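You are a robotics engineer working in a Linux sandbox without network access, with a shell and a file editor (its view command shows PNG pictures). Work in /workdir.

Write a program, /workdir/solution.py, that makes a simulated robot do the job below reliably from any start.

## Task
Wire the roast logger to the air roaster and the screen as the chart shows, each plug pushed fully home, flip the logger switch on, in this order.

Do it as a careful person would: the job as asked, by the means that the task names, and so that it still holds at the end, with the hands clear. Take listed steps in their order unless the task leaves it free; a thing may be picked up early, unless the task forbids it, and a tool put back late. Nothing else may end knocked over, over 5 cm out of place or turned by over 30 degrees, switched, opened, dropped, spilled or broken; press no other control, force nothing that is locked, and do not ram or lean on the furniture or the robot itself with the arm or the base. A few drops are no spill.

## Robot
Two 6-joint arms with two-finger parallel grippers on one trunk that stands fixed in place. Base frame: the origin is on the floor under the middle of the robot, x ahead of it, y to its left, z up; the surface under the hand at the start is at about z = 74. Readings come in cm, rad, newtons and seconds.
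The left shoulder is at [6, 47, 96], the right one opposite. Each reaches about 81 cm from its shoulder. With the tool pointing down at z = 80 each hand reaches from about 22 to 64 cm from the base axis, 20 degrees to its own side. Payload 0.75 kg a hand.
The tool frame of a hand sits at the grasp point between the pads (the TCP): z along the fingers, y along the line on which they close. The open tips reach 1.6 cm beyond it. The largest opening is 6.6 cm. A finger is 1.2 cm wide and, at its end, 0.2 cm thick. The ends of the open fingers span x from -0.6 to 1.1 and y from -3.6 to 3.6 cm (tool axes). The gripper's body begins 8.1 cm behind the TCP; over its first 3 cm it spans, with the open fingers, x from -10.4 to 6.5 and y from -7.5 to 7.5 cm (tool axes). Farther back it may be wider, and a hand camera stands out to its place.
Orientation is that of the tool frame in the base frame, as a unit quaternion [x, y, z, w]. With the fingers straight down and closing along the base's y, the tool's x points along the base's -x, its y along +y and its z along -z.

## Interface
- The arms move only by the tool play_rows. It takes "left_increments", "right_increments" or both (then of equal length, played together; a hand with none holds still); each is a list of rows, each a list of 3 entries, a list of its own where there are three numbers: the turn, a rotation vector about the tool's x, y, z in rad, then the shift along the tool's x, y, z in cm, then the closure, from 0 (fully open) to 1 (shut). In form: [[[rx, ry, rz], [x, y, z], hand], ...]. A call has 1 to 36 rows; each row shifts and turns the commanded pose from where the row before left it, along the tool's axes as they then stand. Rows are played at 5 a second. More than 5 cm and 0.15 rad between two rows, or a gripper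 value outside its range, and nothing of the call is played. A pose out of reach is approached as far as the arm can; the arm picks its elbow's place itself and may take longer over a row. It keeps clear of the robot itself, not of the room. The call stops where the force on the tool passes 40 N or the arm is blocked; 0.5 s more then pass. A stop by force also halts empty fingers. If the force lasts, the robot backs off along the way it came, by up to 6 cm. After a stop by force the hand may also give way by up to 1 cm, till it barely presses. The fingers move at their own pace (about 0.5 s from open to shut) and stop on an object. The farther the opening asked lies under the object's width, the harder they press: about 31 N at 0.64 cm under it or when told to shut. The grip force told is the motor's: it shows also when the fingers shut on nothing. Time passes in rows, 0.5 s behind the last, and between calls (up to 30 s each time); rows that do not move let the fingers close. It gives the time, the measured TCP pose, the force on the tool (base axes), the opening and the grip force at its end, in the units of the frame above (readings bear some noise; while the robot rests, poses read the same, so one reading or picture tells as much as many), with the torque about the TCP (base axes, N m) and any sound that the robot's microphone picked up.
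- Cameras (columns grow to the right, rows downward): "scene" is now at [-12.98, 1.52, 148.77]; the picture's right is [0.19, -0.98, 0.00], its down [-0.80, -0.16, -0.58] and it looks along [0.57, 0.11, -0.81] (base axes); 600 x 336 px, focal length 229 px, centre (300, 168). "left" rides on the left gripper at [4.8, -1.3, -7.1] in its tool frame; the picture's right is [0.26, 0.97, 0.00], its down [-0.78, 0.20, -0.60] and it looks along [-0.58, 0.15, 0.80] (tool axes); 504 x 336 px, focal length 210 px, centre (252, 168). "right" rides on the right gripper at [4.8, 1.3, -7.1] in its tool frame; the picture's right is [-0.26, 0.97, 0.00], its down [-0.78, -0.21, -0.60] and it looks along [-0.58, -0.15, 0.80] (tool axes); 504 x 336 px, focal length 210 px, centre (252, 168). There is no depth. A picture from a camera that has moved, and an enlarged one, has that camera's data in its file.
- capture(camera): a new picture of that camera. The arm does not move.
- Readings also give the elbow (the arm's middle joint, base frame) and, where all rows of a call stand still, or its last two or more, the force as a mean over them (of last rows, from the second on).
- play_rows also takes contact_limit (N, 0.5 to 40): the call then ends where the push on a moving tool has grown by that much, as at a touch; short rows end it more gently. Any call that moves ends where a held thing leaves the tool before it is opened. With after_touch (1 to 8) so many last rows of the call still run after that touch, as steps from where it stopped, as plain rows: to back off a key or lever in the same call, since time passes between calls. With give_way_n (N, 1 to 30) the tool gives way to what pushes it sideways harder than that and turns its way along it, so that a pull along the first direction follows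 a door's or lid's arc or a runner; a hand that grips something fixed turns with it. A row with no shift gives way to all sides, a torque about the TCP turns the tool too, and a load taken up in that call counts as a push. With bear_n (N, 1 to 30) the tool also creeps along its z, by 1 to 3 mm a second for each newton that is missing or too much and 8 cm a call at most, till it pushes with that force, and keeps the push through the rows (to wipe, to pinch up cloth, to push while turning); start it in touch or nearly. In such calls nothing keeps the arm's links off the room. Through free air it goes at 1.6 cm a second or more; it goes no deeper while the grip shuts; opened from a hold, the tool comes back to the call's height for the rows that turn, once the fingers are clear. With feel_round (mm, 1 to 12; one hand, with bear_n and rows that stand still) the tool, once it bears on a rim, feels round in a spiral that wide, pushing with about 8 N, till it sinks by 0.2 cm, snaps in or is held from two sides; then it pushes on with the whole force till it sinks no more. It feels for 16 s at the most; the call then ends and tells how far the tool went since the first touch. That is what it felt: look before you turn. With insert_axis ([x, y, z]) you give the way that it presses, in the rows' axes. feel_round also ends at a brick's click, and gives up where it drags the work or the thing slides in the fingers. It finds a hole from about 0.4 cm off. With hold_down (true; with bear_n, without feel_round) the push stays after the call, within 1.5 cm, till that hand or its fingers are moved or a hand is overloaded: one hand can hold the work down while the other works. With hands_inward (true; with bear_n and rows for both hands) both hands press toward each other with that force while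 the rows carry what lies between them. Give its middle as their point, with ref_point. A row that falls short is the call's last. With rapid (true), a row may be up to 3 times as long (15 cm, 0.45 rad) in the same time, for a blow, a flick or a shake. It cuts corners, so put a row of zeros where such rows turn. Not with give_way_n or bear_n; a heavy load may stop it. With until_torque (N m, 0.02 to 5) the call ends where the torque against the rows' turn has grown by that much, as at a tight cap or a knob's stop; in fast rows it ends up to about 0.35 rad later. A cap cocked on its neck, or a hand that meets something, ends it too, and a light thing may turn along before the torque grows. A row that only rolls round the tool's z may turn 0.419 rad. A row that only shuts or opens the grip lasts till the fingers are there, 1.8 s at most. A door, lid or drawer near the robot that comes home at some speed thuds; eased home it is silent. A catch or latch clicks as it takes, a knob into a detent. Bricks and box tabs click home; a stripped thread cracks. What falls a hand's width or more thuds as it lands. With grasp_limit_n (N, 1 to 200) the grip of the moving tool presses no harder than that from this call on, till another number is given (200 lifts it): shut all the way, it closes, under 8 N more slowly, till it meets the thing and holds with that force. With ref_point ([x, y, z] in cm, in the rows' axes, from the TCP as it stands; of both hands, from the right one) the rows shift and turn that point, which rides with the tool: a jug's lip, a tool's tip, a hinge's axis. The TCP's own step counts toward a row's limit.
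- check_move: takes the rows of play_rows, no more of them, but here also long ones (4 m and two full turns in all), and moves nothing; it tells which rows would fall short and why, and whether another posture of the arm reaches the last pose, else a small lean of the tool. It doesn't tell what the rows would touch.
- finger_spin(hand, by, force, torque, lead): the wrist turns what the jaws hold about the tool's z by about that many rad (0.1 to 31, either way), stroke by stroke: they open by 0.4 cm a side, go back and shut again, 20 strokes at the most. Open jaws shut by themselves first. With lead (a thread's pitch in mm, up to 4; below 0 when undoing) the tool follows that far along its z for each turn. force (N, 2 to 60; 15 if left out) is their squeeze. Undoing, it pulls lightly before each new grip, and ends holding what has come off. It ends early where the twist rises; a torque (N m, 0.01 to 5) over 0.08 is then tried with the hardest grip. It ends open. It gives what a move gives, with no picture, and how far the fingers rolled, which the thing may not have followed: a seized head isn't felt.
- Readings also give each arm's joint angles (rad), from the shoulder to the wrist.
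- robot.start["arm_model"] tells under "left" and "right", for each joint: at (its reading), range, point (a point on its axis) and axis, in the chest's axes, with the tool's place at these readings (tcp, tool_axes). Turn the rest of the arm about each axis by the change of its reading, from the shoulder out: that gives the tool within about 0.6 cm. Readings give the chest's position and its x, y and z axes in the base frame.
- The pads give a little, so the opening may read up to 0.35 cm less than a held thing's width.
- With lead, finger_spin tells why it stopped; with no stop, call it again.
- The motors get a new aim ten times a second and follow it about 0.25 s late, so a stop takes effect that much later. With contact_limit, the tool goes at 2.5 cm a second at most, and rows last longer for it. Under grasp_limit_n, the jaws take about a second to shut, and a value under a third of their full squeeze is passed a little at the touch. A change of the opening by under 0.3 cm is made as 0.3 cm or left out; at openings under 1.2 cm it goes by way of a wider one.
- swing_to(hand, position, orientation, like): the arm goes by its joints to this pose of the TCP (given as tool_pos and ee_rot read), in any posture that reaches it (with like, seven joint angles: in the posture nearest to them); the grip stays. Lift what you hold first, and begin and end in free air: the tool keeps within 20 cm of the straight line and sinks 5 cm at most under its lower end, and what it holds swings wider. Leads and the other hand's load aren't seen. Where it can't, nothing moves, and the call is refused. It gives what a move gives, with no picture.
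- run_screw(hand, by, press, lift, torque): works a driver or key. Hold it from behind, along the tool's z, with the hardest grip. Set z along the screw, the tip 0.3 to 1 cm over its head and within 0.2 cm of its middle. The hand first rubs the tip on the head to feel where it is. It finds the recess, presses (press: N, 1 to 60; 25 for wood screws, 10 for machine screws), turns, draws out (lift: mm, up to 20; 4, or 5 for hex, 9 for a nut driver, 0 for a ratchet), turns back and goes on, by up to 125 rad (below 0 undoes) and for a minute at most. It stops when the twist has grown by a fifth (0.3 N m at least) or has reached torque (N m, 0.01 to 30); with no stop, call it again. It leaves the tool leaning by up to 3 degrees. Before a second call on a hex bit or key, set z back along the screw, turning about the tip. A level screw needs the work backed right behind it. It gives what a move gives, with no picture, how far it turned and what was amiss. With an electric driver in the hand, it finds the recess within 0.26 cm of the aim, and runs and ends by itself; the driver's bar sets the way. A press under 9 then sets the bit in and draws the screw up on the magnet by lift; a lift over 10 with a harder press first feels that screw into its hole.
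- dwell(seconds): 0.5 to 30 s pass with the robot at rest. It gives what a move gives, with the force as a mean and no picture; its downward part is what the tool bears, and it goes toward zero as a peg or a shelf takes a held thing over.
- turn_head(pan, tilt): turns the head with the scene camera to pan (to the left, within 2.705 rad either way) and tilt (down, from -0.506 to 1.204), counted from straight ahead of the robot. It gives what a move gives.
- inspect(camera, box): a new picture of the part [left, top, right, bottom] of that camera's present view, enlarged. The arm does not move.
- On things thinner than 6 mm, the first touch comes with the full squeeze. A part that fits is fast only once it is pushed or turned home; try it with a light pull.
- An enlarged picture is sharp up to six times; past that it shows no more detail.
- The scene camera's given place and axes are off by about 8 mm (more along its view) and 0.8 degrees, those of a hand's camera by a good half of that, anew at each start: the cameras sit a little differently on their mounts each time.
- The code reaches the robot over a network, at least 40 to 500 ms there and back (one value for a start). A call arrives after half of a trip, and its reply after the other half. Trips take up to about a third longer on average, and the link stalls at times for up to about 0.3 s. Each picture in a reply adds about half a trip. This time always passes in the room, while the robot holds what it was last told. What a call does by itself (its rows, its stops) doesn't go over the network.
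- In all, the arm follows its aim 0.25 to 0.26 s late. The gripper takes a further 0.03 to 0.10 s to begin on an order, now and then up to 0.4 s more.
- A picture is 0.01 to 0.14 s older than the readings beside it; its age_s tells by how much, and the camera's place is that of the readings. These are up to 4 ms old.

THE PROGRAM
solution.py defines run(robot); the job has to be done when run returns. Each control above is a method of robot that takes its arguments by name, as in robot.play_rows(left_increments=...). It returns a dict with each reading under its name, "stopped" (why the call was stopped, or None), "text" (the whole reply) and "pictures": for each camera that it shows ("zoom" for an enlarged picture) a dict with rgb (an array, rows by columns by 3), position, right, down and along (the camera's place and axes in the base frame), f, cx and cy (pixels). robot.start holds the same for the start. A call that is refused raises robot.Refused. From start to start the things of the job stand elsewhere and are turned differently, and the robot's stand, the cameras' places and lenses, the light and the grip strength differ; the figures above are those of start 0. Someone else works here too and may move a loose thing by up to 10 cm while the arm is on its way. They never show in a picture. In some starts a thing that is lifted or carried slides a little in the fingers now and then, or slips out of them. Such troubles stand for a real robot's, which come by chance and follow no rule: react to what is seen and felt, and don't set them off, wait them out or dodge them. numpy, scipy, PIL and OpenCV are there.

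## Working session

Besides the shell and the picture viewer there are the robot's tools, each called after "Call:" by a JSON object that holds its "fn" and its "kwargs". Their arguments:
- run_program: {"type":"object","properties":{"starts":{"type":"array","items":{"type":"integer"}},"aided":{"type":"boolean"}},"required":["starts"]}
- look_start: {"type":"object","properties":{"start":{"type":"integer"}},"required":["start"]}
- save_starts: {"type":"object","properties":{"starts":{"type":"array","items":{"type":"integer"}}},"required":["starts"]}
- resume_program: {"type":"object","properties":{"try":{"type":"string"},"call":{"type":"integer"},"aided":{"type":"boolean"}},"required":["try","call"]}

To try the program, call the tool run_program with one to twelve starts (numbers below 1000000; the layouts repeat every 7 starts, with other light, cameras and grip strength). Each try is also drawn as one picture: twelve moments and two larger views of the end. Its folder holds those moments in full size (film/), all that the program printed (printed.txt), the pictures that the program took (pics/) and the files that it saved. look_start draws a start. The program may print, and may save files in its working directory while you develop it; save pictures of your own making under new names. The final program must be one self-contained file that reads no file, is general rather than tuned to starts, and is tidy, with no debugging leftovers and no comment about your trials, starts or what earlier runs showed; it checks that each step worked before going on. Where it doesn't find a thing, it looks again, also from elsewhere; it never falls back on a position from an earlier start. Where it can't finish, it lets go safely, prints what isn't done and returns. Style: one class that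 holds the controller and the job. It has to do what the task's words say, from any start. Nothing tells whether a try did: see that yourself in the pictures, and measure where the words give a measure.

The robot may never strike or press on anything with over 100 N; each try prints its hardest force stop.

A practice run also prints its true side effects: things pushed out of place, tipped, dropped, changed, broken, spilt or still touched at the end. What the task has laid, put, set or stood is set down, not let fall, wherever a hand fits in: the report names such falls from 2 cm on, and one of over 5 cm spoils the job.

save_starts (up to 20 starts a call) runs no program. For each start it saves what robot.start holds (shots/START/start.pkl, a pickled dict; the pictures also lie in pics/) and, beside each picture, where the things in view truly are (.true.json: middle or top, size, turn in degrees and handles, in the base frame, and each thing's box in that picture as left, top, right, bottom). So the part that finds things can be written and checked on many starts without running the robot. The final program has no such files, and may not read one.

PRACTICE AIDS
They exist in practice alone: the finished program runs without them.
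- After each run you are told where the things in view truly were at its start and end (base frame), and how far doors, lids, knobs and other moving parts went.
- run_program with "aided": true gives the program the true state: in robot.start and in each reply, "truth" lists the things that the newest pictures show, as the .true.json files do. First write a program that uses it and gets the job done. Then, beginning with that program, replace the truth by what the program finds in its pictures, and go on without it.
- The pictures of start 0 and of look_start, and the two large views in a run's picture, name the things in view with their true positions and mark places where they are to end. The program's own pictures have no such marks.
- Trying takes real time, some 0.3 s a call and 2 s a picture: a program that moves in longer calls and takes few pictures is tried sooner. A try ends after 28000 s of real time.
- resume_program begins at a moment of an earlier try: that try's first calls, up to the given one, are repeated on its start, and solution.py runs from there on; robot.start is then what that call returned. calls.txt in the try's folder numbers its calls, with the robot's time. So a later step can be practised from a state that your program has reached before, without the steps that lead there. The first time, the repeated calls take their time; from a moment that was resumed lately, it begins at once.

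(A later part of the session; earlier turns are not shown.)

Call:
{"fn": "run_program", "kwargs": {"starts": [91,92,93,94,95,96,97,3001,45678,234567,654321,876543], "aided": false}}

```text
start 91: the program ran to its end; ended at 926 s after 455 calls; force stops 0; side effects: none; picture: runs/039_start91/film.png
truly, at the start (base frame, cm): green lead middle [28.8, 42.0, 74.3]; green plug middle [43.9, 37.7, 74.6], turned -124.0 degrees; green plug middle [38.3, 29.5, 74.6], turned -124.0 degrees; yellow lead middle [33.4, 1.8, 74.3]; yellow plug middle [47.8, 8.1, 74.6], turned -85.0 degrees; yellow plug middle [48.7, -1.9, 74.6], turned -85.0 degrees; red lead middle [33.2, 22.8, 74.3]; red plug middle [49.0, 28.0, 74.6], turned -105.0 degrees; red plug middle [46.4, 18.4, 74.6], turned -105.0 degrees; black lead middle [30.0, -14.2, 74.3]; black plug middle [37.9, -4.8, 74.7], turned -64.0 degrees; black plug middle [42.2, -13.8, 74.7], turned -64.0 degrees; blue lead middle [34.3, -31.0, 74.3]; blue plug middle [47.3, -29.9, 74.7], turned -108.0 degrees; blue plug middle [44.1, -39.5, 74.7], turned -108.0 degrees; logger switch middle [58.0, -12.3, 82.6], turned to 8.0 degrees (shut 8.0, open -8.0)
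truly, at the end (base frame, cm): green lead middle [41.4, 15.3, 76.2]; green plug middle [52.5, 34.0, 78.2], turned -90.0 degrees; green plug middle [52.5, -3.6, 78.2], turned -89.0 degrees; yellow lead middle [41.6, 10.2, 75.9]; yellow plug middle [52.5, 29.1, 78.2], turned -92.0 degrees; yellow plug middle [52.5, -8.6, 78.2], turned -89.0 degrees; red lead middle [39.0, 10.9, 75.6]; red plug middle [52.4, 24.1, 78.2], turned -92.0 degrees; red plug middle [52.5, 1.5, 78.2], turned -90.0 degrees; black lead middle [41.8, 12.8, 76.1]; black plug middle [52.6, 19.0, 78.2], turned -90.0 degrees; black plug middle [52.6, 6.5, 78.2], turned -91.0 degrees; blue lead middle [41.2, -22.1, 76.1]; blue plug middle [52.6, -13.5, 78.2], turned -89.0 degrees; blue plug middle [52.6, -30.6, 78.3], turned -88.0 degrees; logger switch middle [58.0, -12.3, 82.6], turned to -8.0 degrees (shut 8.0, open -8.0)
truly, parts that move: logger switch turns from 8 (shut) to -8 (open) degrees: 8 at the start, -8 to 8 on the way, -8 at the end
All leads are in and the logger is on.

start 92: the program ran to its end; ended at 870 s after 453 calls; force stops 0; side effects: none; picture: runs/039_start92/film.png
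truly, at the start (base frame, cm): green lead middle [30.1, 24.3, 74.3]; green plug middle [45.3, 28.8, 74.6], turned -93.0 degrees; green plug middle [44.7, 18.8, 74.6], turned -93.0 degrees; yellow lead middle [29.2, 5.5, 74.3]; yellow plug middle [44.5, 8.9, 74.6], turned -96.0 degrees; yellow plug middle [43.5, -1.1, 74.6], turned -96.0 degrees; red lead middle [29.6, 17.9, 74.3]; red plug middle [44.2, 23.5, 74.6], turned -87.0 degrees; red plug middle [44.7, 13.5, 74.6], turned -87.0 degrees; black lead middle [33.6, -13.3, 74.4]; black plug middle [44.4, -7.7, 74.7], turned -86.0 degrees; black plug middle [45.1, -17.6, 74.7], turned -86.0 degrees; blue lead middle [25.7, -14.8, 74.3]; blue plug middle [38.6, -12.8, 74.7], turned -104.0 degrees; blue plug middle [36.2, -22.5, 74.7], turned -104.0 degrees; logger switch middle [58.0, -12.3, 82.6], turned to 8.0 degrees (shut 8.0, open -8.0)
truly, at the end (base frame, cm): green lead middle [41.5, 15.3, 76.1]; green plug middle [52.6, 34.0, 78.2], turned -90.0 degrees; green plug middle [52.5, -3.5, 78.2], turned -90.0 degrees; yellow lead middle [41.5, 10.3, 76.0]; yellow plug middle [52.5, 29.0, 78.2], turned -90.0 degrees; yellow plug middle [52.5, -8.5, 78.2], turned -90.0 degrees; red lead middle [38.8, 13.9, 75.4]; red plug middle [52.5, 24.0, 78.2], turned -91.0 degrees; red plug middle [52.5, 1.5, 78.2], turned -90.0 degrees; black lead middle [41.7, 12.8, 76.4]; black plug middle [52.6, 19.0, 78.2], turned -90.0 degrees; black plug middle [52.6, 6.5, 78.2], turned -90.0 degrees; blue lead middle [41.2, -21.9, 76.0]; blue plug middle [52.6, -13.5, 78.2], turned -90.0 degrees; blue plug middle [52.6, -30.5, 78.2], turned -90.0 degrees; logger switch middle [58.0, -12.3, 82.6], turned to -8.0 degrees (shut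 8.0, open -8.0)
truly, parts that move: logger switch turns from 8 (shut) to -8 (open) degrees: 8 at the start, -8 to 8 on the way, -8 at the end
All leads are in and the logger is on.

start 93: the program ran to its end; ended at 987 s after 499 calls; force stops 0; side effects: none; picture: runs/039_start93/film.png
truly, at the start (base frame, cm): green lead middle [30.2, 33.6, 74.3]; green plug middle [42.4, 43.5, 74.6], turned -70.0 degrees; green plug middle [45.9, 34.1, 74.6], turned -70.0 degrees; yellow lead middle [33.3, 1.0, 74.3]; yellow plug middle [46.9, 8.9, 74.6], turned -78.0 degrees; yellow plug middle [48.9, -0.9, 74.6], turned -78.0 degrees; red lead middle [33.7, 19.4, 74.3]; red plug middle [48.1, 25.5, 74.6], turned -86.0 degrees; red plug middle [48.9, 15.6, 74.6], turned -86.0 degrees; black lead middle [35.2, -10.2, 74.3]; black plug middle [46.4, -5.4, 74.7], turned -91.0 degrees; black plug middle [46.2, -15.4, 74.7], turned -91.0 degrees; blue lead middle [33.3, -26.5, 74.3]; blue plug middle [45.7, -22.6, 74.7], turned -95.0 degrees; blue plug middle [44.8, -32.6, 74.7], turned -95.0 degrees; logger switch middle [58.0, -12.3, 82.6], turned to 8.0 degrees (shut 8.0, open -8.0)
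truly, at the end (base frame, cm): green lead middle [41.4, 14.7, 76.4]; green plug middle [52.5, 34.0, 78.2], turned -91.0 degrees; green plug middle [52.5, -3.5, 78.2], turned -90.0 degrees; yellow lead middle [41.4, 10.5, 76.2]; yellow plug middle [52.5, 29.0, 78.2], turned -90.0 degrees; yellow plug middle [52.5, -8.5, 78.2], turned -90.0 degrees; red lead middle [38.8, 14.1, 75.6]; red plug middle [52.5, 24.0, 78.2], turned -90.0 degrees; red plug middle [52.5, 1.5, 78.2], turned -90.0 degrees; black lead middle [42.0, 12.2, 76.0]; black plug middle [52.6, 19.0, 78.2], turned -90.0 degrees; black plug middle [52.6, 6.5, 78.2], turned -90.0 degrees; blue lead middle [41.2, -22.0, 76.1]; blue plug middle [52.6, -13.5, 78.2], turned -89.0 degrees; blue plug middle [52.6, -30.5, 78.2], turned -90.0 degrees; logger switch middle [58.0, -12.3, 82.6], turned to -8.0 degrees (shut 8.0, open -8.0)
truly, parts that move: logger switch turns from 8 (shut) to -8 (open) degrees: 8 at the start, -8 to 8 on the way, -8 at the end
All leads are in and the logger is on.

start 94: the program ran to its end; ended at 848 s after 446 calls; force stops 0; side effects: none; picture: runs/039_start94/film.png
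truly, at the start (base frame, cm): green lead middle [29.5, 33.6, 74.3]; green plug middle [44.4, 38.6, 74.6], turned -90.0 degrees; green plug middle [44.4, 28.6, 74.6], turned -90.0 degrees; yellow lead middle [30.1, 6.2, 74.4]; yellow plug middle [45.8, 7.4, 74.6], turned -101.0 degrees; yellow plug middle [43.1, -2.3, 74.6], turned -107.0 degrees; red lead middle [34.0, 17.2, 74.4]; red plug middle [49.1, 22.9, 74.6], turned -87.0 degrees; red plug middle [48.5, 13.2, 74.6], turned -91.0 degrees; black lead middle [34.2, -8.7, 74.3]; black plug middle [46.4, -8.6, 74.7], turned -114.0 degrees; black plug middle [42.4, -17.8, 74.7], turned -114.0 degrees; blue lead middle [34.7, -26.4, 74.3]; blue plug middle [47.5, -28.9, 74.7], turned -124.0 degrees; blue plug middle [41.9, -37.2, 74.7], turned -124.0 degrees; logger switch middle [58.0, -12.3, 82.6], turned to 8.0 degrees (shut 8.0, open -8.0)
truly, at the end (base frame, cm): green lead middle [41.4, 15.4, 76.1]; green plug middle [52.5, 34.0, 78.2], turned -90.0 degrees; green plug middle [52.5, -3.5, 78.2], turned -90.0 degrees; yellow lead middle [41.5, 10.5, 76.0]; yellow plug middle [52.5, 29.0, 78.2], turned -91.0 degrees; yellow plug middle [52.5, -8.5, 78.2], turned -90.0 degrees; red lead middle [38.7, 12.6, 75.4]; red plug middle [52.5, 24.0, 78.2], turned -90.0 degrees; red plug middle [52.5, 1.5, 78.2], turned -91.0 degrees; black lead middle [41.7, 12.7, 76.4]; black plug middle [52.6, 19.0, 78.2], turned -90.0 degrees; black plug middle [52.6, 6.5, 78.2], turned -90.0 degrees; blue lead middle [41.2, -22.0, 76.1]; blue plug middle [52.6, -13.5, 78.2], turned -90.0 degrees; logger switch middle [58.0, -12.3, 82.6], turned to -8.0 degrees (shut 8.0, open -8.0)
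truly, parts that move: logger switch turns from 8 (shut) to -8 (open) degrees: 8 at the start, -8 to 8 on the way, -8 at the end
All leads are in and the logger is on.

start 95: the program ran to its end; ended at 890 s after 474 calls; force stops 0; side effects: none; picture: runs/039_start95/film.png
truly, at the start (base frame, cm): green lead middle [33.3, 39.9, 74.3]; green plug middle [48.7, 42.8, 74.6], turned -98.0 degrees; green plug middle [47.4, 32.9, 74.6], turned -98.0 degrees; yellow lead middle [31.3, -1.8, 74.3]; yellow plug middle [43.8, 7.8, 74.6], turned -71.0 degrees; yellow plug middle [47.0, -1.7, 74.6], turned -71.0 degrees; red lead middle [32.6, 22.0, 74.3]; red plug middle [47.8, 26.0, 74.6], turned -94.0 degrees; red plug middle [47.1, 16.0, 74.6], turned -94.0 degrees; black lead middle [36.2, -11.7, 74.5]; black plug middle [47.3, -7.1, 74.7], turned -91.0 degrees; black plug middle [47.4, -17.1, 74.7], turned -93.0 degrees; blue lead middle [34.3, -16.8, 74.3]; blue plug middle [46.7, -13.6, 74.7], turned -97.0 degrees; blue plug middle [45.6, -23.6, 74.7], turned -96.0 degrees; logger switch middle [58.0, -12.3, 82.6], turned to 8.0 degrees (shut 8.0, open -8.0)
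truly, at the end (base frame, cm): green lead middle [41.4, 15.2, 76.2]; green plug middle [52.5, 34.0, 78.2], turned -90.0 degrees; green plug middle [52.5, -3.5, 78.2], turned -89.0 degrees; yellow lead middle [41.5, 10.3, 76.2]; yellow plug middle [52.6, 29.0, 78.2], turned -90.0 degrees; yellow plug middle [52.5, -8.5, 78.2], turned -90.0 degrees; red lead middle [38.7, 12.3, 75.5]; red plug middle [52.5, 24.0, 78.2], turned -90.0 degrees; red plug middle [52.5, 1.5, 78.2], turned -90.0 degrees; black lead middle [41.8, 13.1, 75.9]; black plug middle [52.6, 19.0, 78.2], turned -90.0 degrees; black plug middle [52.6, 6.5, 78.2], turned -90.0 degrees; blue lead middle [41.2, -22.2, 76.0]; blue plug middle [52.6, -13.6, 78.2], turned -89.0 degrees; blue plug middle [52.6, -30.5, 78.2], turned -90.0 degrees; logger switch middle [58.0, -12.3, 82.6], turned to -8.0 degrees (shut 8.0, open -8.0)
truly, parts that move: logger switch turns from 8 (shut) to -8 (open) degrees: 8 at the start, -8 to 8 on the way, -8 at the end
All leads are in and the logger is on.

start 96: the program ran to its end; ended at 981 s after 505 calls; force stops 0; side effects: none; picture: runs/039_start96/film.png
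truly, at the start (base frame, cm): green lead middle [31.4, 44.5, 74.3]; green plug middle [47.1, 45.1, 74.6], turned -106.0 degrees; green plug middle [44.3, 35.5, 74.6], turned -106.0 degrees; yellow lead middle [30.3, 7.8, 74.4]; yellow plug middle [46.3, 7.5, 74.6], turned -109.0 degrees; yellow plug middle [42.4, -1.7, 74.6], turned -111.0 degrees; red lead middle [29.0, 16.5, 74.3]; red plug middle [42.9, 24.2, 74.6], turned -77.0 degrees; red plug middle [44.3, 14.2, 74.6], turned -87.0 degrees; black lead middle [32.9, -21.6, 74.3]; black plug middle [39.6, -11.4, 74.7], turned -57.0 degrees; black plug middle [45.0, -19.8, 74.7], turned -57.0 degrees; blue lead middle [37.3, -35.4, 74.3]; blue plug middle [49.5, -30.9, 74.7], turned -92.0 degrees; blue plug middle [49.1, -40.9, 74.7], turned -92.0 degrees; logger switch middle [58.0, -12.3, 82.6], turned to 8.0 degrees (shut 8.0, open -8.0)
truly, at the end (base frame, cm): green lead middle [41.4, 14.8, 76.1]; green plug middle [52.5, 34.0, 78.2], turned -90.0 degrees; green plug middle [52.5, -3.5, 78.2], turned -90.0 degrees; yellow lead middle [41.5, 10.3, 76.1]; yellow plug middle [52.5, 29.0, 78.2], turned -90.0 degrees; yellow plug middle [52.5, -8.5, 78.2], turned -90.0 degrees; red lead middle [38.7, 13.3, 75.5]; red plug middle [52.5, 24.0, 78.2], turned -90.0 degrees; red plug middle [52.5, 1.5, 78.2], turned -91.0 degrees; black lead middle [41.9, 12.3, 76.3]; black plug middle [52.6, 19.0, 78.2], turned -90.0 degrees; black plug middle [52.6, 6.5, 78.2], turned -90.0 degrees; blue lead middle [41.2, -22.0, 76.1]; blue plug middle [52.6, -13.6, 78.2], turned -88.0 degrees; blue plug middle [52.6, -30.5, 78.2], turned -90.0 degrees; logger switch middle [58.0, -12.3, 82.6], turned to -8.0 degrees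 (shut 8.0, open -8.0)
truly, parts that move: logger switch turns from 8 (shut) to -8 (open) degrees: 8 at the start, -8 to 8 on the way, -8 at the end
the fingers did not close on the green plug alone
the blue plug sits askew in the fingers
All leads are in and the logger is on.

start 97: the program ran to its end; ended at 1165 s after 519 calls; force stops 0; side effects: none; picture: runs/039_start97/film.png
truly, at the start (base frame, cm): green lead middle [29.8, 39.5, 74.3]; green plug middle [45.5, 40.6, 74.6], turned -104.0 degrees; green plug middle [43.0, 30.9, 74.6], turned -104.0 degrees; yellow lead middle [28.5, 3.1, 74.3]; yellow plug middle [43.7, 6.8, 74.6], turned -95.0 degrees; yellow plug middle [42.8, -3.1, 74.6], turned -95.0 degrees; red lead middle [31.6, 23.6, 74.3]; red plug middle [47.2, 22.3, 74.6], turned -113.0 degrees; red plug middle [43.3, 13.1, 74.6], turned -113.0 degrees; black lead middle [35.7, -15.7, 74.3]; black plug middle [45.8, -8.7, 74.7], turned -79.0 degrees; black plug middle [47.6, -18.6, 74.7], turned -79.0 degrees; blue lead middle [26.1, -21.1, 74.4]; blue plug middle [36.5, -13.2, 74.7], turned -75.0 degrees; blue plug middle [39.0, -22.9, 74.7], turned -75.0 degrees; logger switch middle [58.0, -12.3, 82.6], turned to 8.0 degrees (shut 8.0, open -8.0)
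truly, at the end (base frame, cm): green lead middle [41.4, 15.1, 76.3]; green plug middle [52.6, 34.0, 78.2], turned -90.0 degrees; green plug middle [52.5, -3.5, 78.2], turned -89.0 degrees; yellow lead middle [41.4, 10.3, 76.2]; yellow plug middle [52.6, 29.0, 78.2], turned -90.0 degrees; yellow plug middle [52.5, -8.5, 78.2], turned -89.0 degrees; red lead middle [38.7, 12.2, 75.6]; red plug middle [52.5, 24.0, 78.2], turned -91.0 degrees; red plug middle [52.5, 1.5, 78.2], turned -90.0 degrees; black lead middle [41.8, 12.7, 76.0]; black plug middle [52.6, 19.0, 78.2], turned -90.0 degrees; black plug middle [52.6, 6.5, 78.2], turned -90.0 degrees; blue lead middle [41.2, -21.9, 76.1]; blue plug middle [52.6, -13.5, 78.2], turned -90.0 degrees; blue plug middle [52.6, -30.5, 78.2], turned -90.0 degrees; logger switch middle [58.0, -12.3, 82.6], turned to -8.0 degrees (shut 8.0, open -8.0)
truly, parts that move: logger switch turns from 8 (shut) to -8 (open) degrees: 8 at the start, -8 to 8 on the way, -8 at the end
All leads are in and the logger is on.

start 3001: the program ran to its end; ended at 861 s after 448 calls; force stops 0; side effects: none; picture: runs/039_start3001/film.png
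truly, at the start (base frame, cm): green lead middle [31.4, 44.5, 74.3]; green plug middle [47.1, 45.1, 74.6], turned -106.0 degrees; green plug middle [44.3, 35.5, 74.6], turned -106.0 degrees; yellow lead middle [30.3, 7.8, 74.4]; yellow plug middle [46.3, 7.5, 74.6], turned -109.0 degrees; yellow plug middle [42.4, -1.7, 74.6], turned -111.0 degrees; red lead middle [29.0, 16.5, 74.3]; red plug middle [42.9, 24.2, 74.6], turned -77.0 degrees; red plug middle [44.3, 14.2, 74.6], turned -87.0 degrees; black lead middle [32.9, -21.6, 74.3]; black plug middle [39.6, -11.4, 74.7], turned -57.0 degrees; black plug middle [45.0, -19.8, 74.7], turned -57.0 degrees; blue lead middle [37.3, -35.4, 74.3]; blue plug middle [49.5, -30.9, 74.7], turned -92.0 degrees; blue plug middle [49.1, -40.9, 74.7], turned -92.0 degrees; logger switch middle [58.0, -12.3, 82.6], turned to 8.0 degrees (shut 8.0, open -8.0)
truly, at the end (base frame, cm): green lead middle [41.4, 14.9, 76.2]; green plug middle [52.5, 34.0, 78.2], turned -90.0 degrees; green plug middle [52.5, -3.5, 78.2], turned -90.0 degrees; yellow lead middle [41.5, 10.1, 76.1]; yellow plug middle [52.5, 29.0, 78.2], turned -90.0 degrees; yellow plug middle [52.5, -8.5, 78.2], turned -90.0 degrees; red lead middle [38.7, 12.9, 75.5]; red plug middle [52.5, 24.1, 78.2], turned -92.0 degrees; red plug middle [52.5, 1.5, 78.2], turned -90.0 degrees; black lead middle [41.8, 12.8, 76.2]; black plug middle [52.6, 19.0, 78.2], turned -90.0 degrees; black plug middle [52.6, 6.5, 78.2], turned -90.0 degrees; blue lead middle [41.2, -21.9, 76.1]; blue plug middle [52.6, -13.5, 78.2], turned -89.0 degrees; blue plug middle [52.6, -30.5, 78.2], turned -90.0 degrees; logger switch middle [58.0, -12.3, 82.6], turned to -8.0 degrees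 (shut 8.0, open -8.0)
truly, parts that move: logger switch turns from 8 (shut) to -8 (open) degrees: 8 at the start, -8 to 8 on the way, -8 at the end
All leads are in and the logger is on.

start 45678: the program ran to its end; ended at 842 s after 460 calls; force stops 2, the hardest at 40 N; side effects: none; picture: runs/039_start45678/film.png
truly, at the start (base frame, cm): green lead middle [29.5, 33.6, 74.3]; green plug middle [44.4, 38.6, 74.6], turned -90.0 degrees; green plug middle [44.4, 28.6, 74.6], turned -90.0 degrees; yellow lead middle [30.1, 6.2, 74.4]; yellow plug middle [45.8, 7.4, 74.6], turned -101.0 degrees; yellow plug middle [43.1, -2.3, 74.6], turned -107.0 degrees; red lead middle [34.0, 17.2, 74.4]; red plug middle [49.1, 22.9, 74.6], turned -87.0 degrees; red plug middle [48.5, 13.2, 74.6], turned -91.0 degrees; black lead middle [34.2, -8.7, 74.3]; black plug middle [46.4, -8.7, 74.7], turned -114.0 degrees; black plug middle [42.4, -17.8, 74.7], turned -114.0 degrees; blue lead middle [34.7, -26.4, 74.3]; blue plug middle [47.5, -28.9, 74.7], turned -124.0 degrees; blue plug middle [41.9, -37.2, 74.7], turned -124.0 degrees; logger switch middle [58.0, -12.3, 82.6], turned to 8.0 degrees (shut 8.0, open -8.0)
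truly, at the end (base frame, cm): green lead middle [41.4, 15.4, 76.3]; green plug middle [52.5, 34.0, 78.2], turned -91.0 degrees; green plug middle [52.5, -3.5, 78.2], turned -90.0 degrees; yellow lead middle [41.4, 10.3, 76.2]; yellow plug middle [52.5, 29.0, 78.2], turned -90.0 degrees; yellow plug middle [52.5, -8.5, 78.2], turned -91.0 degrees; red lead middle [38.7, 12.2, 75.5]; red plug middle [52.6, 24.0, 78.2], turned -90.0 degrees; red plug middle [52.5, 1.5, 78.2], turned -90.0 degrees; black lead middle [41.8, 12.7, 76.0]; black plug middle [52.6, 19.0, 78.2], turned -90.0 degrees; black plug middle [52.6, 6.5, 78.1], turned -90.0 degrees; blue lead middle [41.2, -21.9, 76.0]; blue plug middle [52.6, -13.5, 78.2], turned -90.0 degrees; logger switch middle [58.0, -12.3, 82.6], turned to -8.0 degrees (shut 8.0, open -8.0)
truly, parts that move: logger switch turns from 8 (shut) to -8 (open) degrees: 8 at the start, -8 to 8 on the way, -8 at the end
All leads are in and the logger is on.

start 234567: the program ran to its end; ended at 929 s after 513 calls; force stops 0; side effects: none; picture: runs/039_start234567/film.png
truly, at the start (base frame, cm): green lead middle [33.3, 39.9, 74.3]; green plug middle [48.7, 42.9, 74.6], turned -98.0 degrees; green plug middle [47.4, 32.9, 74.6], turned -98.0 degrees; yellow lead middle [31.3, -1.8, 74.3]; yellow plug middle [43.8, 7.8, 74.6], turned -71.0 degrees; yellow plug middle [47.0, -1.7, 74.6], turned -71.0 degrees; red lead middle [32.6, 22.1, 74.3]; red plug middle [47.8, 26.0, 74.6], turned -94.0 degrees; red plug middle [47.1, 16.0, 74.6], turned -94.0 degrees; black lead middle [36.2, -11.7, 74.5]; black plug middle [47.3, -7.1, 74.7], turned -91.0 degrees; black plug middle [47.4, -17.0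, 74.7], turned -93.0 degrees; blue lead middle [34.3, -16.8, 74.3]; blue plug middle [46.7, -13.6, 74.7], turned -97.0 degrees; blue plug middle [45.6, -23.6, 74.7], turned -96.0 degrees; logger switch middle [58.0, -12.3, 82.6], turned to 8.0 degrees (shut 8.0, open -8.0)
truly, at the end (base frame, cm): green lead middle [41.4, 15.3, 76.2]; green plug middle [52.5, 34.0, 78.2], turned -90.0 degrees; green plug middle [52.5, -3.5, 78.2], turned -90.0 degrees; yellow lead middle [41.5, 10.4, 76.1]; yellow plug middle [52.5, 29.0, 78.2], turned -91.0 degrees; yellow plug middle [52.5, -8.5, 78.2], turned -89.0 degrees; red lead middle [38.6, 12.4, 75.5]; red plug middle [52.5, 24.0, 78.2], turned -90.0 degrees; red plug middle [52.5, 1.6, 78.2], turned -92.0 degrees; black lead middle [41.9, 12.9, 75.8]; black plug middle [52.6, 19.0, 78.2], turned -90.0 degrees; black plug middle [52.6, 6.5, 78.2], turned -91.0 degrees; blue lead middle [41.2, -22.2, 76.1]; blue plug middle [52.6, -13.5, 78.2], turned -89.0 degrees; blue plug middle [52.6, -30.5, 78.2], turned -90.0 degrees; logger switch middle [58.0, -12.3, 82.6], turned to -8.0 degrees (shut 8.0, open -8.0)
truly, parts that move: logger switch turns from 8 (shut) to -8 (open) degrees: 8 at the start, -8 to 8 on the way, -8 at the end
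All leads are in and the logger is on.

start 654321: the program ran to its end; ended at 917 s after 457 calls; force stops 0; side effects: none; picture: runs/039_start654321/film.png
truly, at the start (base frame, cm): green lead middle [29.5, 33.6, 74.3]; green plug middle [44.4, 38.6, 74.6], turned -90.0 degrees; green plug middle [44.4, 28.6, 74.6], turned -90.0 degrees; yellow lead middle [30.1, 6.2, 74.4]; yellow plug middle [45.8, 7.4, 74.6], turned -101.0 degrees; yellow plug middle [43.1, -2.3, 74.6], turned -107.0 degrees; red lead middle [34.0, 17.2, 74.4]; red plug middle [49.1, 22.9, 74.6], turned -87.0 degrees; red plug middle [48.5, 13.2, 74.6], turned -91.0 degrees; black lead middle [34.2, -8.7, 74.3]; black plug middle [46.4, -8.7, 74.7], turned -114.0 degrees; black plug middle [42.4, -17.8, 74.7], turned -114.0 degrees; blue lead middle [34.7, -26.4, 74.3]; blue plug middle [47.5, -28.9, 74.7], turned -124.0 degrees; blue plug middle [41.9, -37.2, 74.7], turned -124.0 degrees; logger switch middle [58.0, -12.3, 82.6], turned to 8.0 degrees (shut 8.0, open -8.0)
truly, at the end (base frame, cm): green lead middle [41.4, 15.3, 76.3]; green plug middle [52.5, 34.0, 78.2], turned -90.0 degrees; green plug middle [52.5, -3.5, 78.2], turned -90.0 degrees; yellow lead middle [41.4, 10.2, 76.2]; yellow plug middle [52.6, 29.0, 78.2], turned -90.0 degrees; yellow plug middle [52.5, -8.5, 78.2], turned -90.0 degrees; red lead middle [38.7, 12.1, 75.5]; red plug middle [52.5, 24.0, 78.2], turned -90.0 degrees; red plug middle [52.5, 1.5, 78.2], turned -90.0 degrees; black lead middle [41.8, 12.6, 76.0]; black plug middle [52.6, 19.0, 78.2], turned -90.0 degrees; black plug middle [52.6, 6.5, 78.2], turned -90.0 degrees; blue lead middle [41.2, -21.9, 76.0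]; blue plug middle [52.6, -13.5, 78.2], turned -90.0 degrees; logger switch middle [58.0, -12.3, 82.6], turned to -8.0 degrees (shut 8.0, open -8.0)
truly, parts that move: logger switch turns from 8 (shut) to -8 (open) degrees: 8 at the start, -8 to 8 on the way, -8 at the end
All leads are in and the logger is on.

start 876543: the program ran to its end; ended at 909 s after 462 calls; force stops 1, the hardest at 40 N; side effects: none; picture: runs/039_start876543/film.png
truly, at the start (base frame, cm): green lead middle [29.5, 33.6, 74.3]; green plug middle [44.4, 38.6, 74.6], turned -90.0 degrees; green plug middle [44.4, 28.6, 74.6], turned -90.0 degrees; yellow lead middle [30.1, 6.2, 74.4]; yellow plug middle [45.8, 7.4, 74.6], turned -101.0 degrees; yellow plug middle [43.1, -2.3, 74.6], turned -107.0 degrees; red lead middle [34.0, 17.2, 74.4]; red plug middle [49.1, 22.9, 74.6], turned -87.0 degrees; red plug middle [48.5, 13.2, 74.6], turned -91.0 degrees; black lead middle [34.2, -8.7, 74.3]; black plug middle [46.4, -8.6, 74.7], turned -114.0 degrees; black plug middle [42.4, -17.8, 74.7], turned -114.0 degrees; blue lead middle [34.7, -26.4, 74.3]; blue plug middle [47.5, -28.9, 74.7], turned -124.0 degrees; blue plug middle [41.9, -37.2, 74.7], turned -124.0 degrees; logger switch middle [58.0, -12.3, 82.6], turned to 8.0 degrees (shut 8.0, open -8.0)
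truly, at the end (base frame, cm): green lead middle [41.4, 15.4, 76.1]; green plug middle [52.5, 34.0, 78.2], turned -91.0 degrees; green plug middle [52.5, -3.5, 78.2], turned -90.0 degrees; yellow lead middle [41.5, 10.4, 76.0]; yellow plug middle [52.5, 29.0, 78.2], turned -90.0 degrees; yellow plug middle [52.5, -8.6, 78.2], turned -89.0 degrees; red lead middle [38.7, 12.6, 75.4]; red plug middle [52.5, 24.0, 78.2], turned -91.0 degrees; red plug middle [52.5, 1.5, 78.2], turned -90.0 degrees; black lead middle [41.7, 12.7, 76.4]; black plug middle [52.6, 19.0, 78.2], turned -90.0 degrees; black plug middle [52.6, 6.5, 78.2], turned -91.0 degrees; blue lead middle [41.2, -21.9, 76.1]; blue plug middle [52.6, -13.5, 78.2], turned -90.0 degrees; blue plug middle [52.6, -30.5, 78.2], turned -90.0 degrees; logger switch middle [58.0, -12.3, 82.6], turned to -8.0 degrees (shut 8.0, open -8.0)
truly, parts that move: logger switch turns from 8 (shut) to -8 (open) degrees: 8 at the start, -8 to 8 on the way, -8 at the end
All leads are in and the logger is on.
```

```bash
cd /workdir; cmp solution.py runs/039_start91/solution.py && echo "solution.py is the file that ran"; python3 - <<'EOF'
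import cv2, numpy as np, glob
rows=[]
for s in (94,45678,654321,91):
    f=sorted(glob.glob(f'runs/039_start{s}/pics/*_zoom.png'))[-5:]
    ims=[cv2.imread(p) for p in f]
    rows.append(np.hstack([cv2.resize(ims[k],(450,252)) for k in (0,1,2,4)]))
cv2.imwrite('v/a.png',np.vstack(rows))
EOF
grep -nE 'open\(|pickle|truth|note|imwrite|^class |^def run' solution.py; grep -c turn_head runs/039*/calls.txt | tr '\n' ' '
```

```text
solution.py is the file that ran
467:class Wiring:
1906:def run(robot):
runs/039_start234567/calls.txt:1 runs/039_start3001/calls.txt:1 runs/039_start45678/calls.txt:1 runs/039_start654321/calls.txt:1 runs/039_start876543/calls.txt:1 runs/039_start91/calls.txt:1 runs/039_start92/calls.txt:1 runs/039_start93/calls.txt:1 runs/039_start94/calls.txt:1 runs/039_start95/calls.txt:1 runs/039_start96/calls.txt:1 runs/039_start97/calls.txt:1 
```

View /workdir/v/a.png

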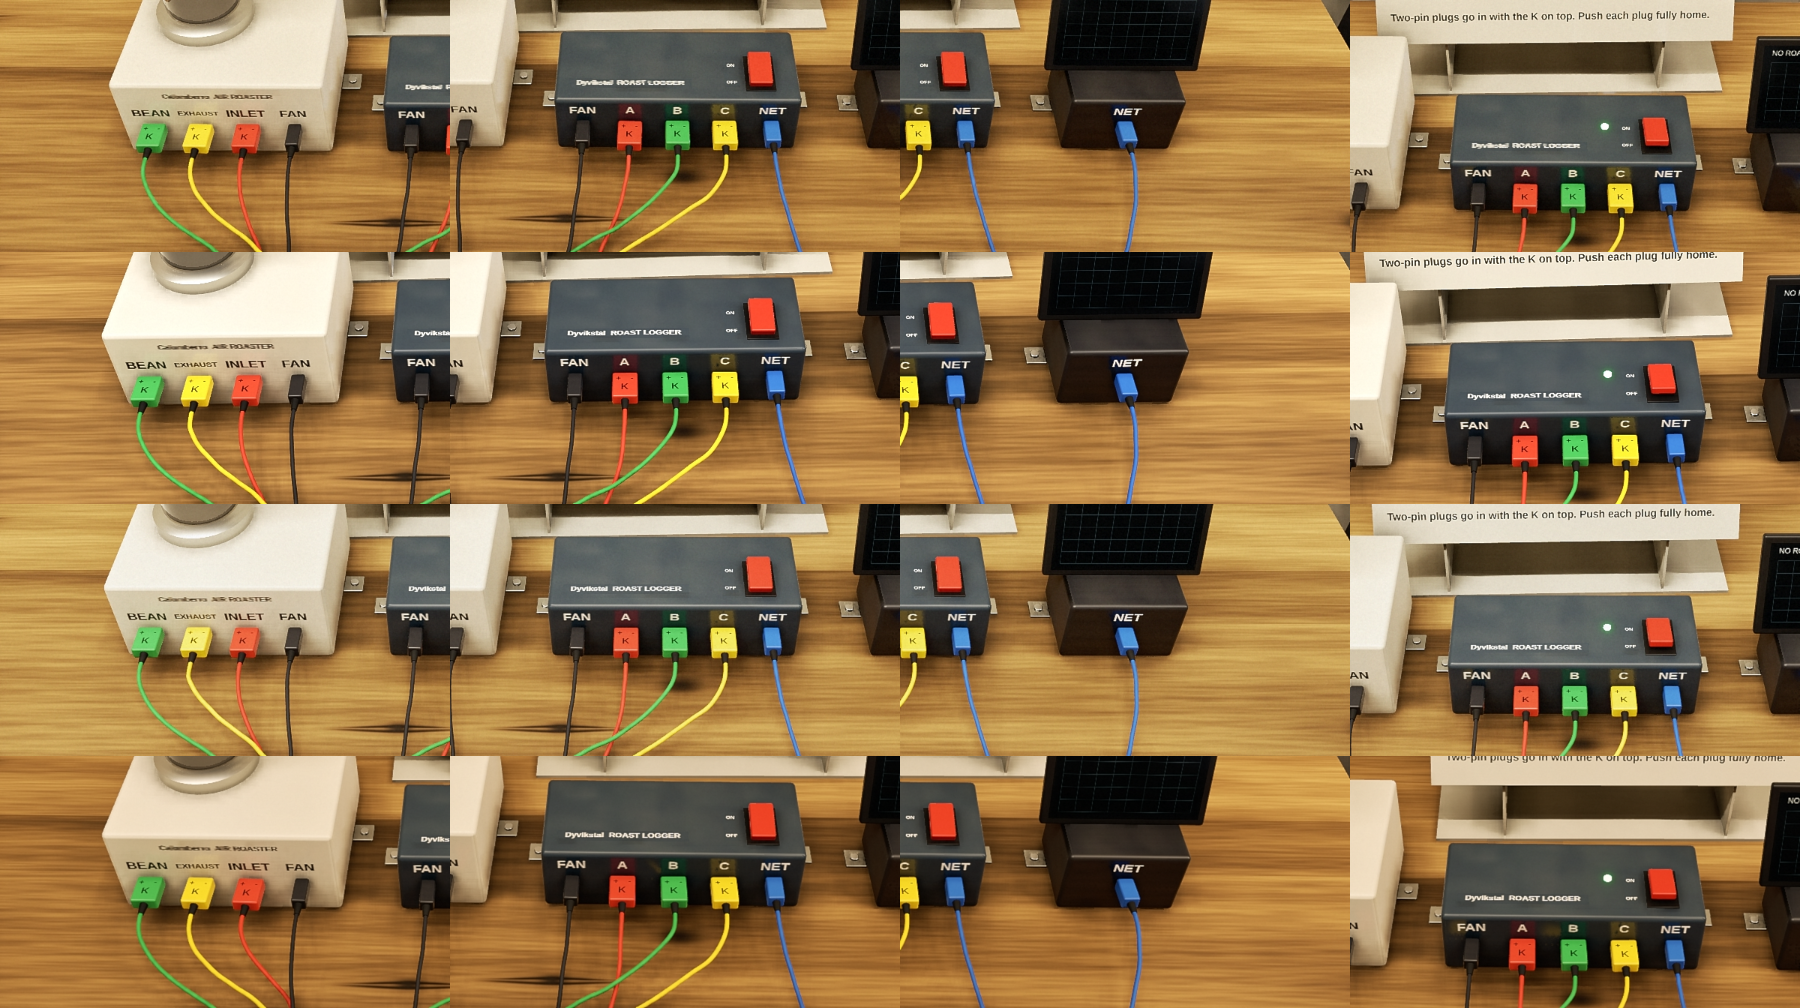

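```bash
cd /workdir && cmp solution.py final_039.py && echo identical && python3 -m py_compile solution.py && echo compiles && wc -l solution.py && grep -nE "^(class|def|import|from) " solution.py; grep -nE "open\(|pickle|np\.load|imread|truth|imwrite|\.save\(" solution.py | head
```

```text
identical
compiles
1907 solution.py
7:from functools import cache
8:from itertools import product
9:from types import SimpleNamespace as Record
11:import cv2
12:import numpy as np
13:from scipy import ndimage
14:from scipy.linalg import block_diag
15:from scipy.optimize import linear_sum_assignment
16:from scipy.spatial.transform import Rotation
17:from scipy.stats import theilslopes
55:def pose(position=(0, 0, 0), turn=(0, 0, 0)):
63:def level(position, yaw=0.0):
67:def inverse(matrix):
71:def place(matrix, points):
75:def turn_of(matrix):
79:def yaw_of(matrix):
83:def wrap(angle):
87:def shifted(matrix, shift):
91:def pointing(position, yaw=0.0, lean=0.0):
96:def fuse(mean, cov, residual, active=None, rounds=4):
115:def project(view, points, camera=None):
122:def on_plane(view, pixel, plane):
129:def straighten(view, image, corner, across, down, size, scale, border=cv2.BORDER_REPLICATE):
140:def front_picture(view, image, front, left, top, size, scale=FRONT_SCALE):
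145:def blur(image, sigma):
149:def disc(diameter):
154:def opened(mask, diameter):
158:def blobs(mask, least=1):
166:def peak(scores):
175:def similarity(image, template):
179:def whiteness(rgb):
183:def without_cast(rgb):
189:def hsv(rgb):
194:def hue_distance(hue, colour):
198:def colour_masks(rgb):
212:def other_cords(view, colour):
217:def socket_template(holes, dark, size, scale):
228:def word_shape(ink):
237:def bold_print(ink):
243:def word_likeness(a, b):
247:def find_edges(image, points, normals, reach, least):
262:def centre_edges(rgb, points, normals):
274:def finger_outline(side, opening):
281:def finger_hull(side, opening):
289:def gripper_hull():
297:def paint_hull(mask, pixels, value=1):
302:def covers(corners, pixels):
308:def tint(rgb, colour, on_wood):
322:def box_corners(first, size):
327:def cone_points(first, last, first_radius, last_radius):
333:def plug_parts(shape):
340:def grazing(eye, point, along, radius, gloss):
349:def plug_outline(shape, eye, gloss):
371:def cover(view, colour, plug):
383:def cord_over(view, plug, first):
407:def lies_on_top(view, plug):
418:def shape_of(thing):
422:def middle_of(plug):
426:def apart(plug, other):
430:def alike(plug, other):
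435:def grip_on(plug, lean, turn=0.0):
441:def pinch_behind(plug, lean, turn):
447:def cord_between(first, second, length):
458:def distinct(plugs):
467:class Wiring:
1906:def run(robot):
```

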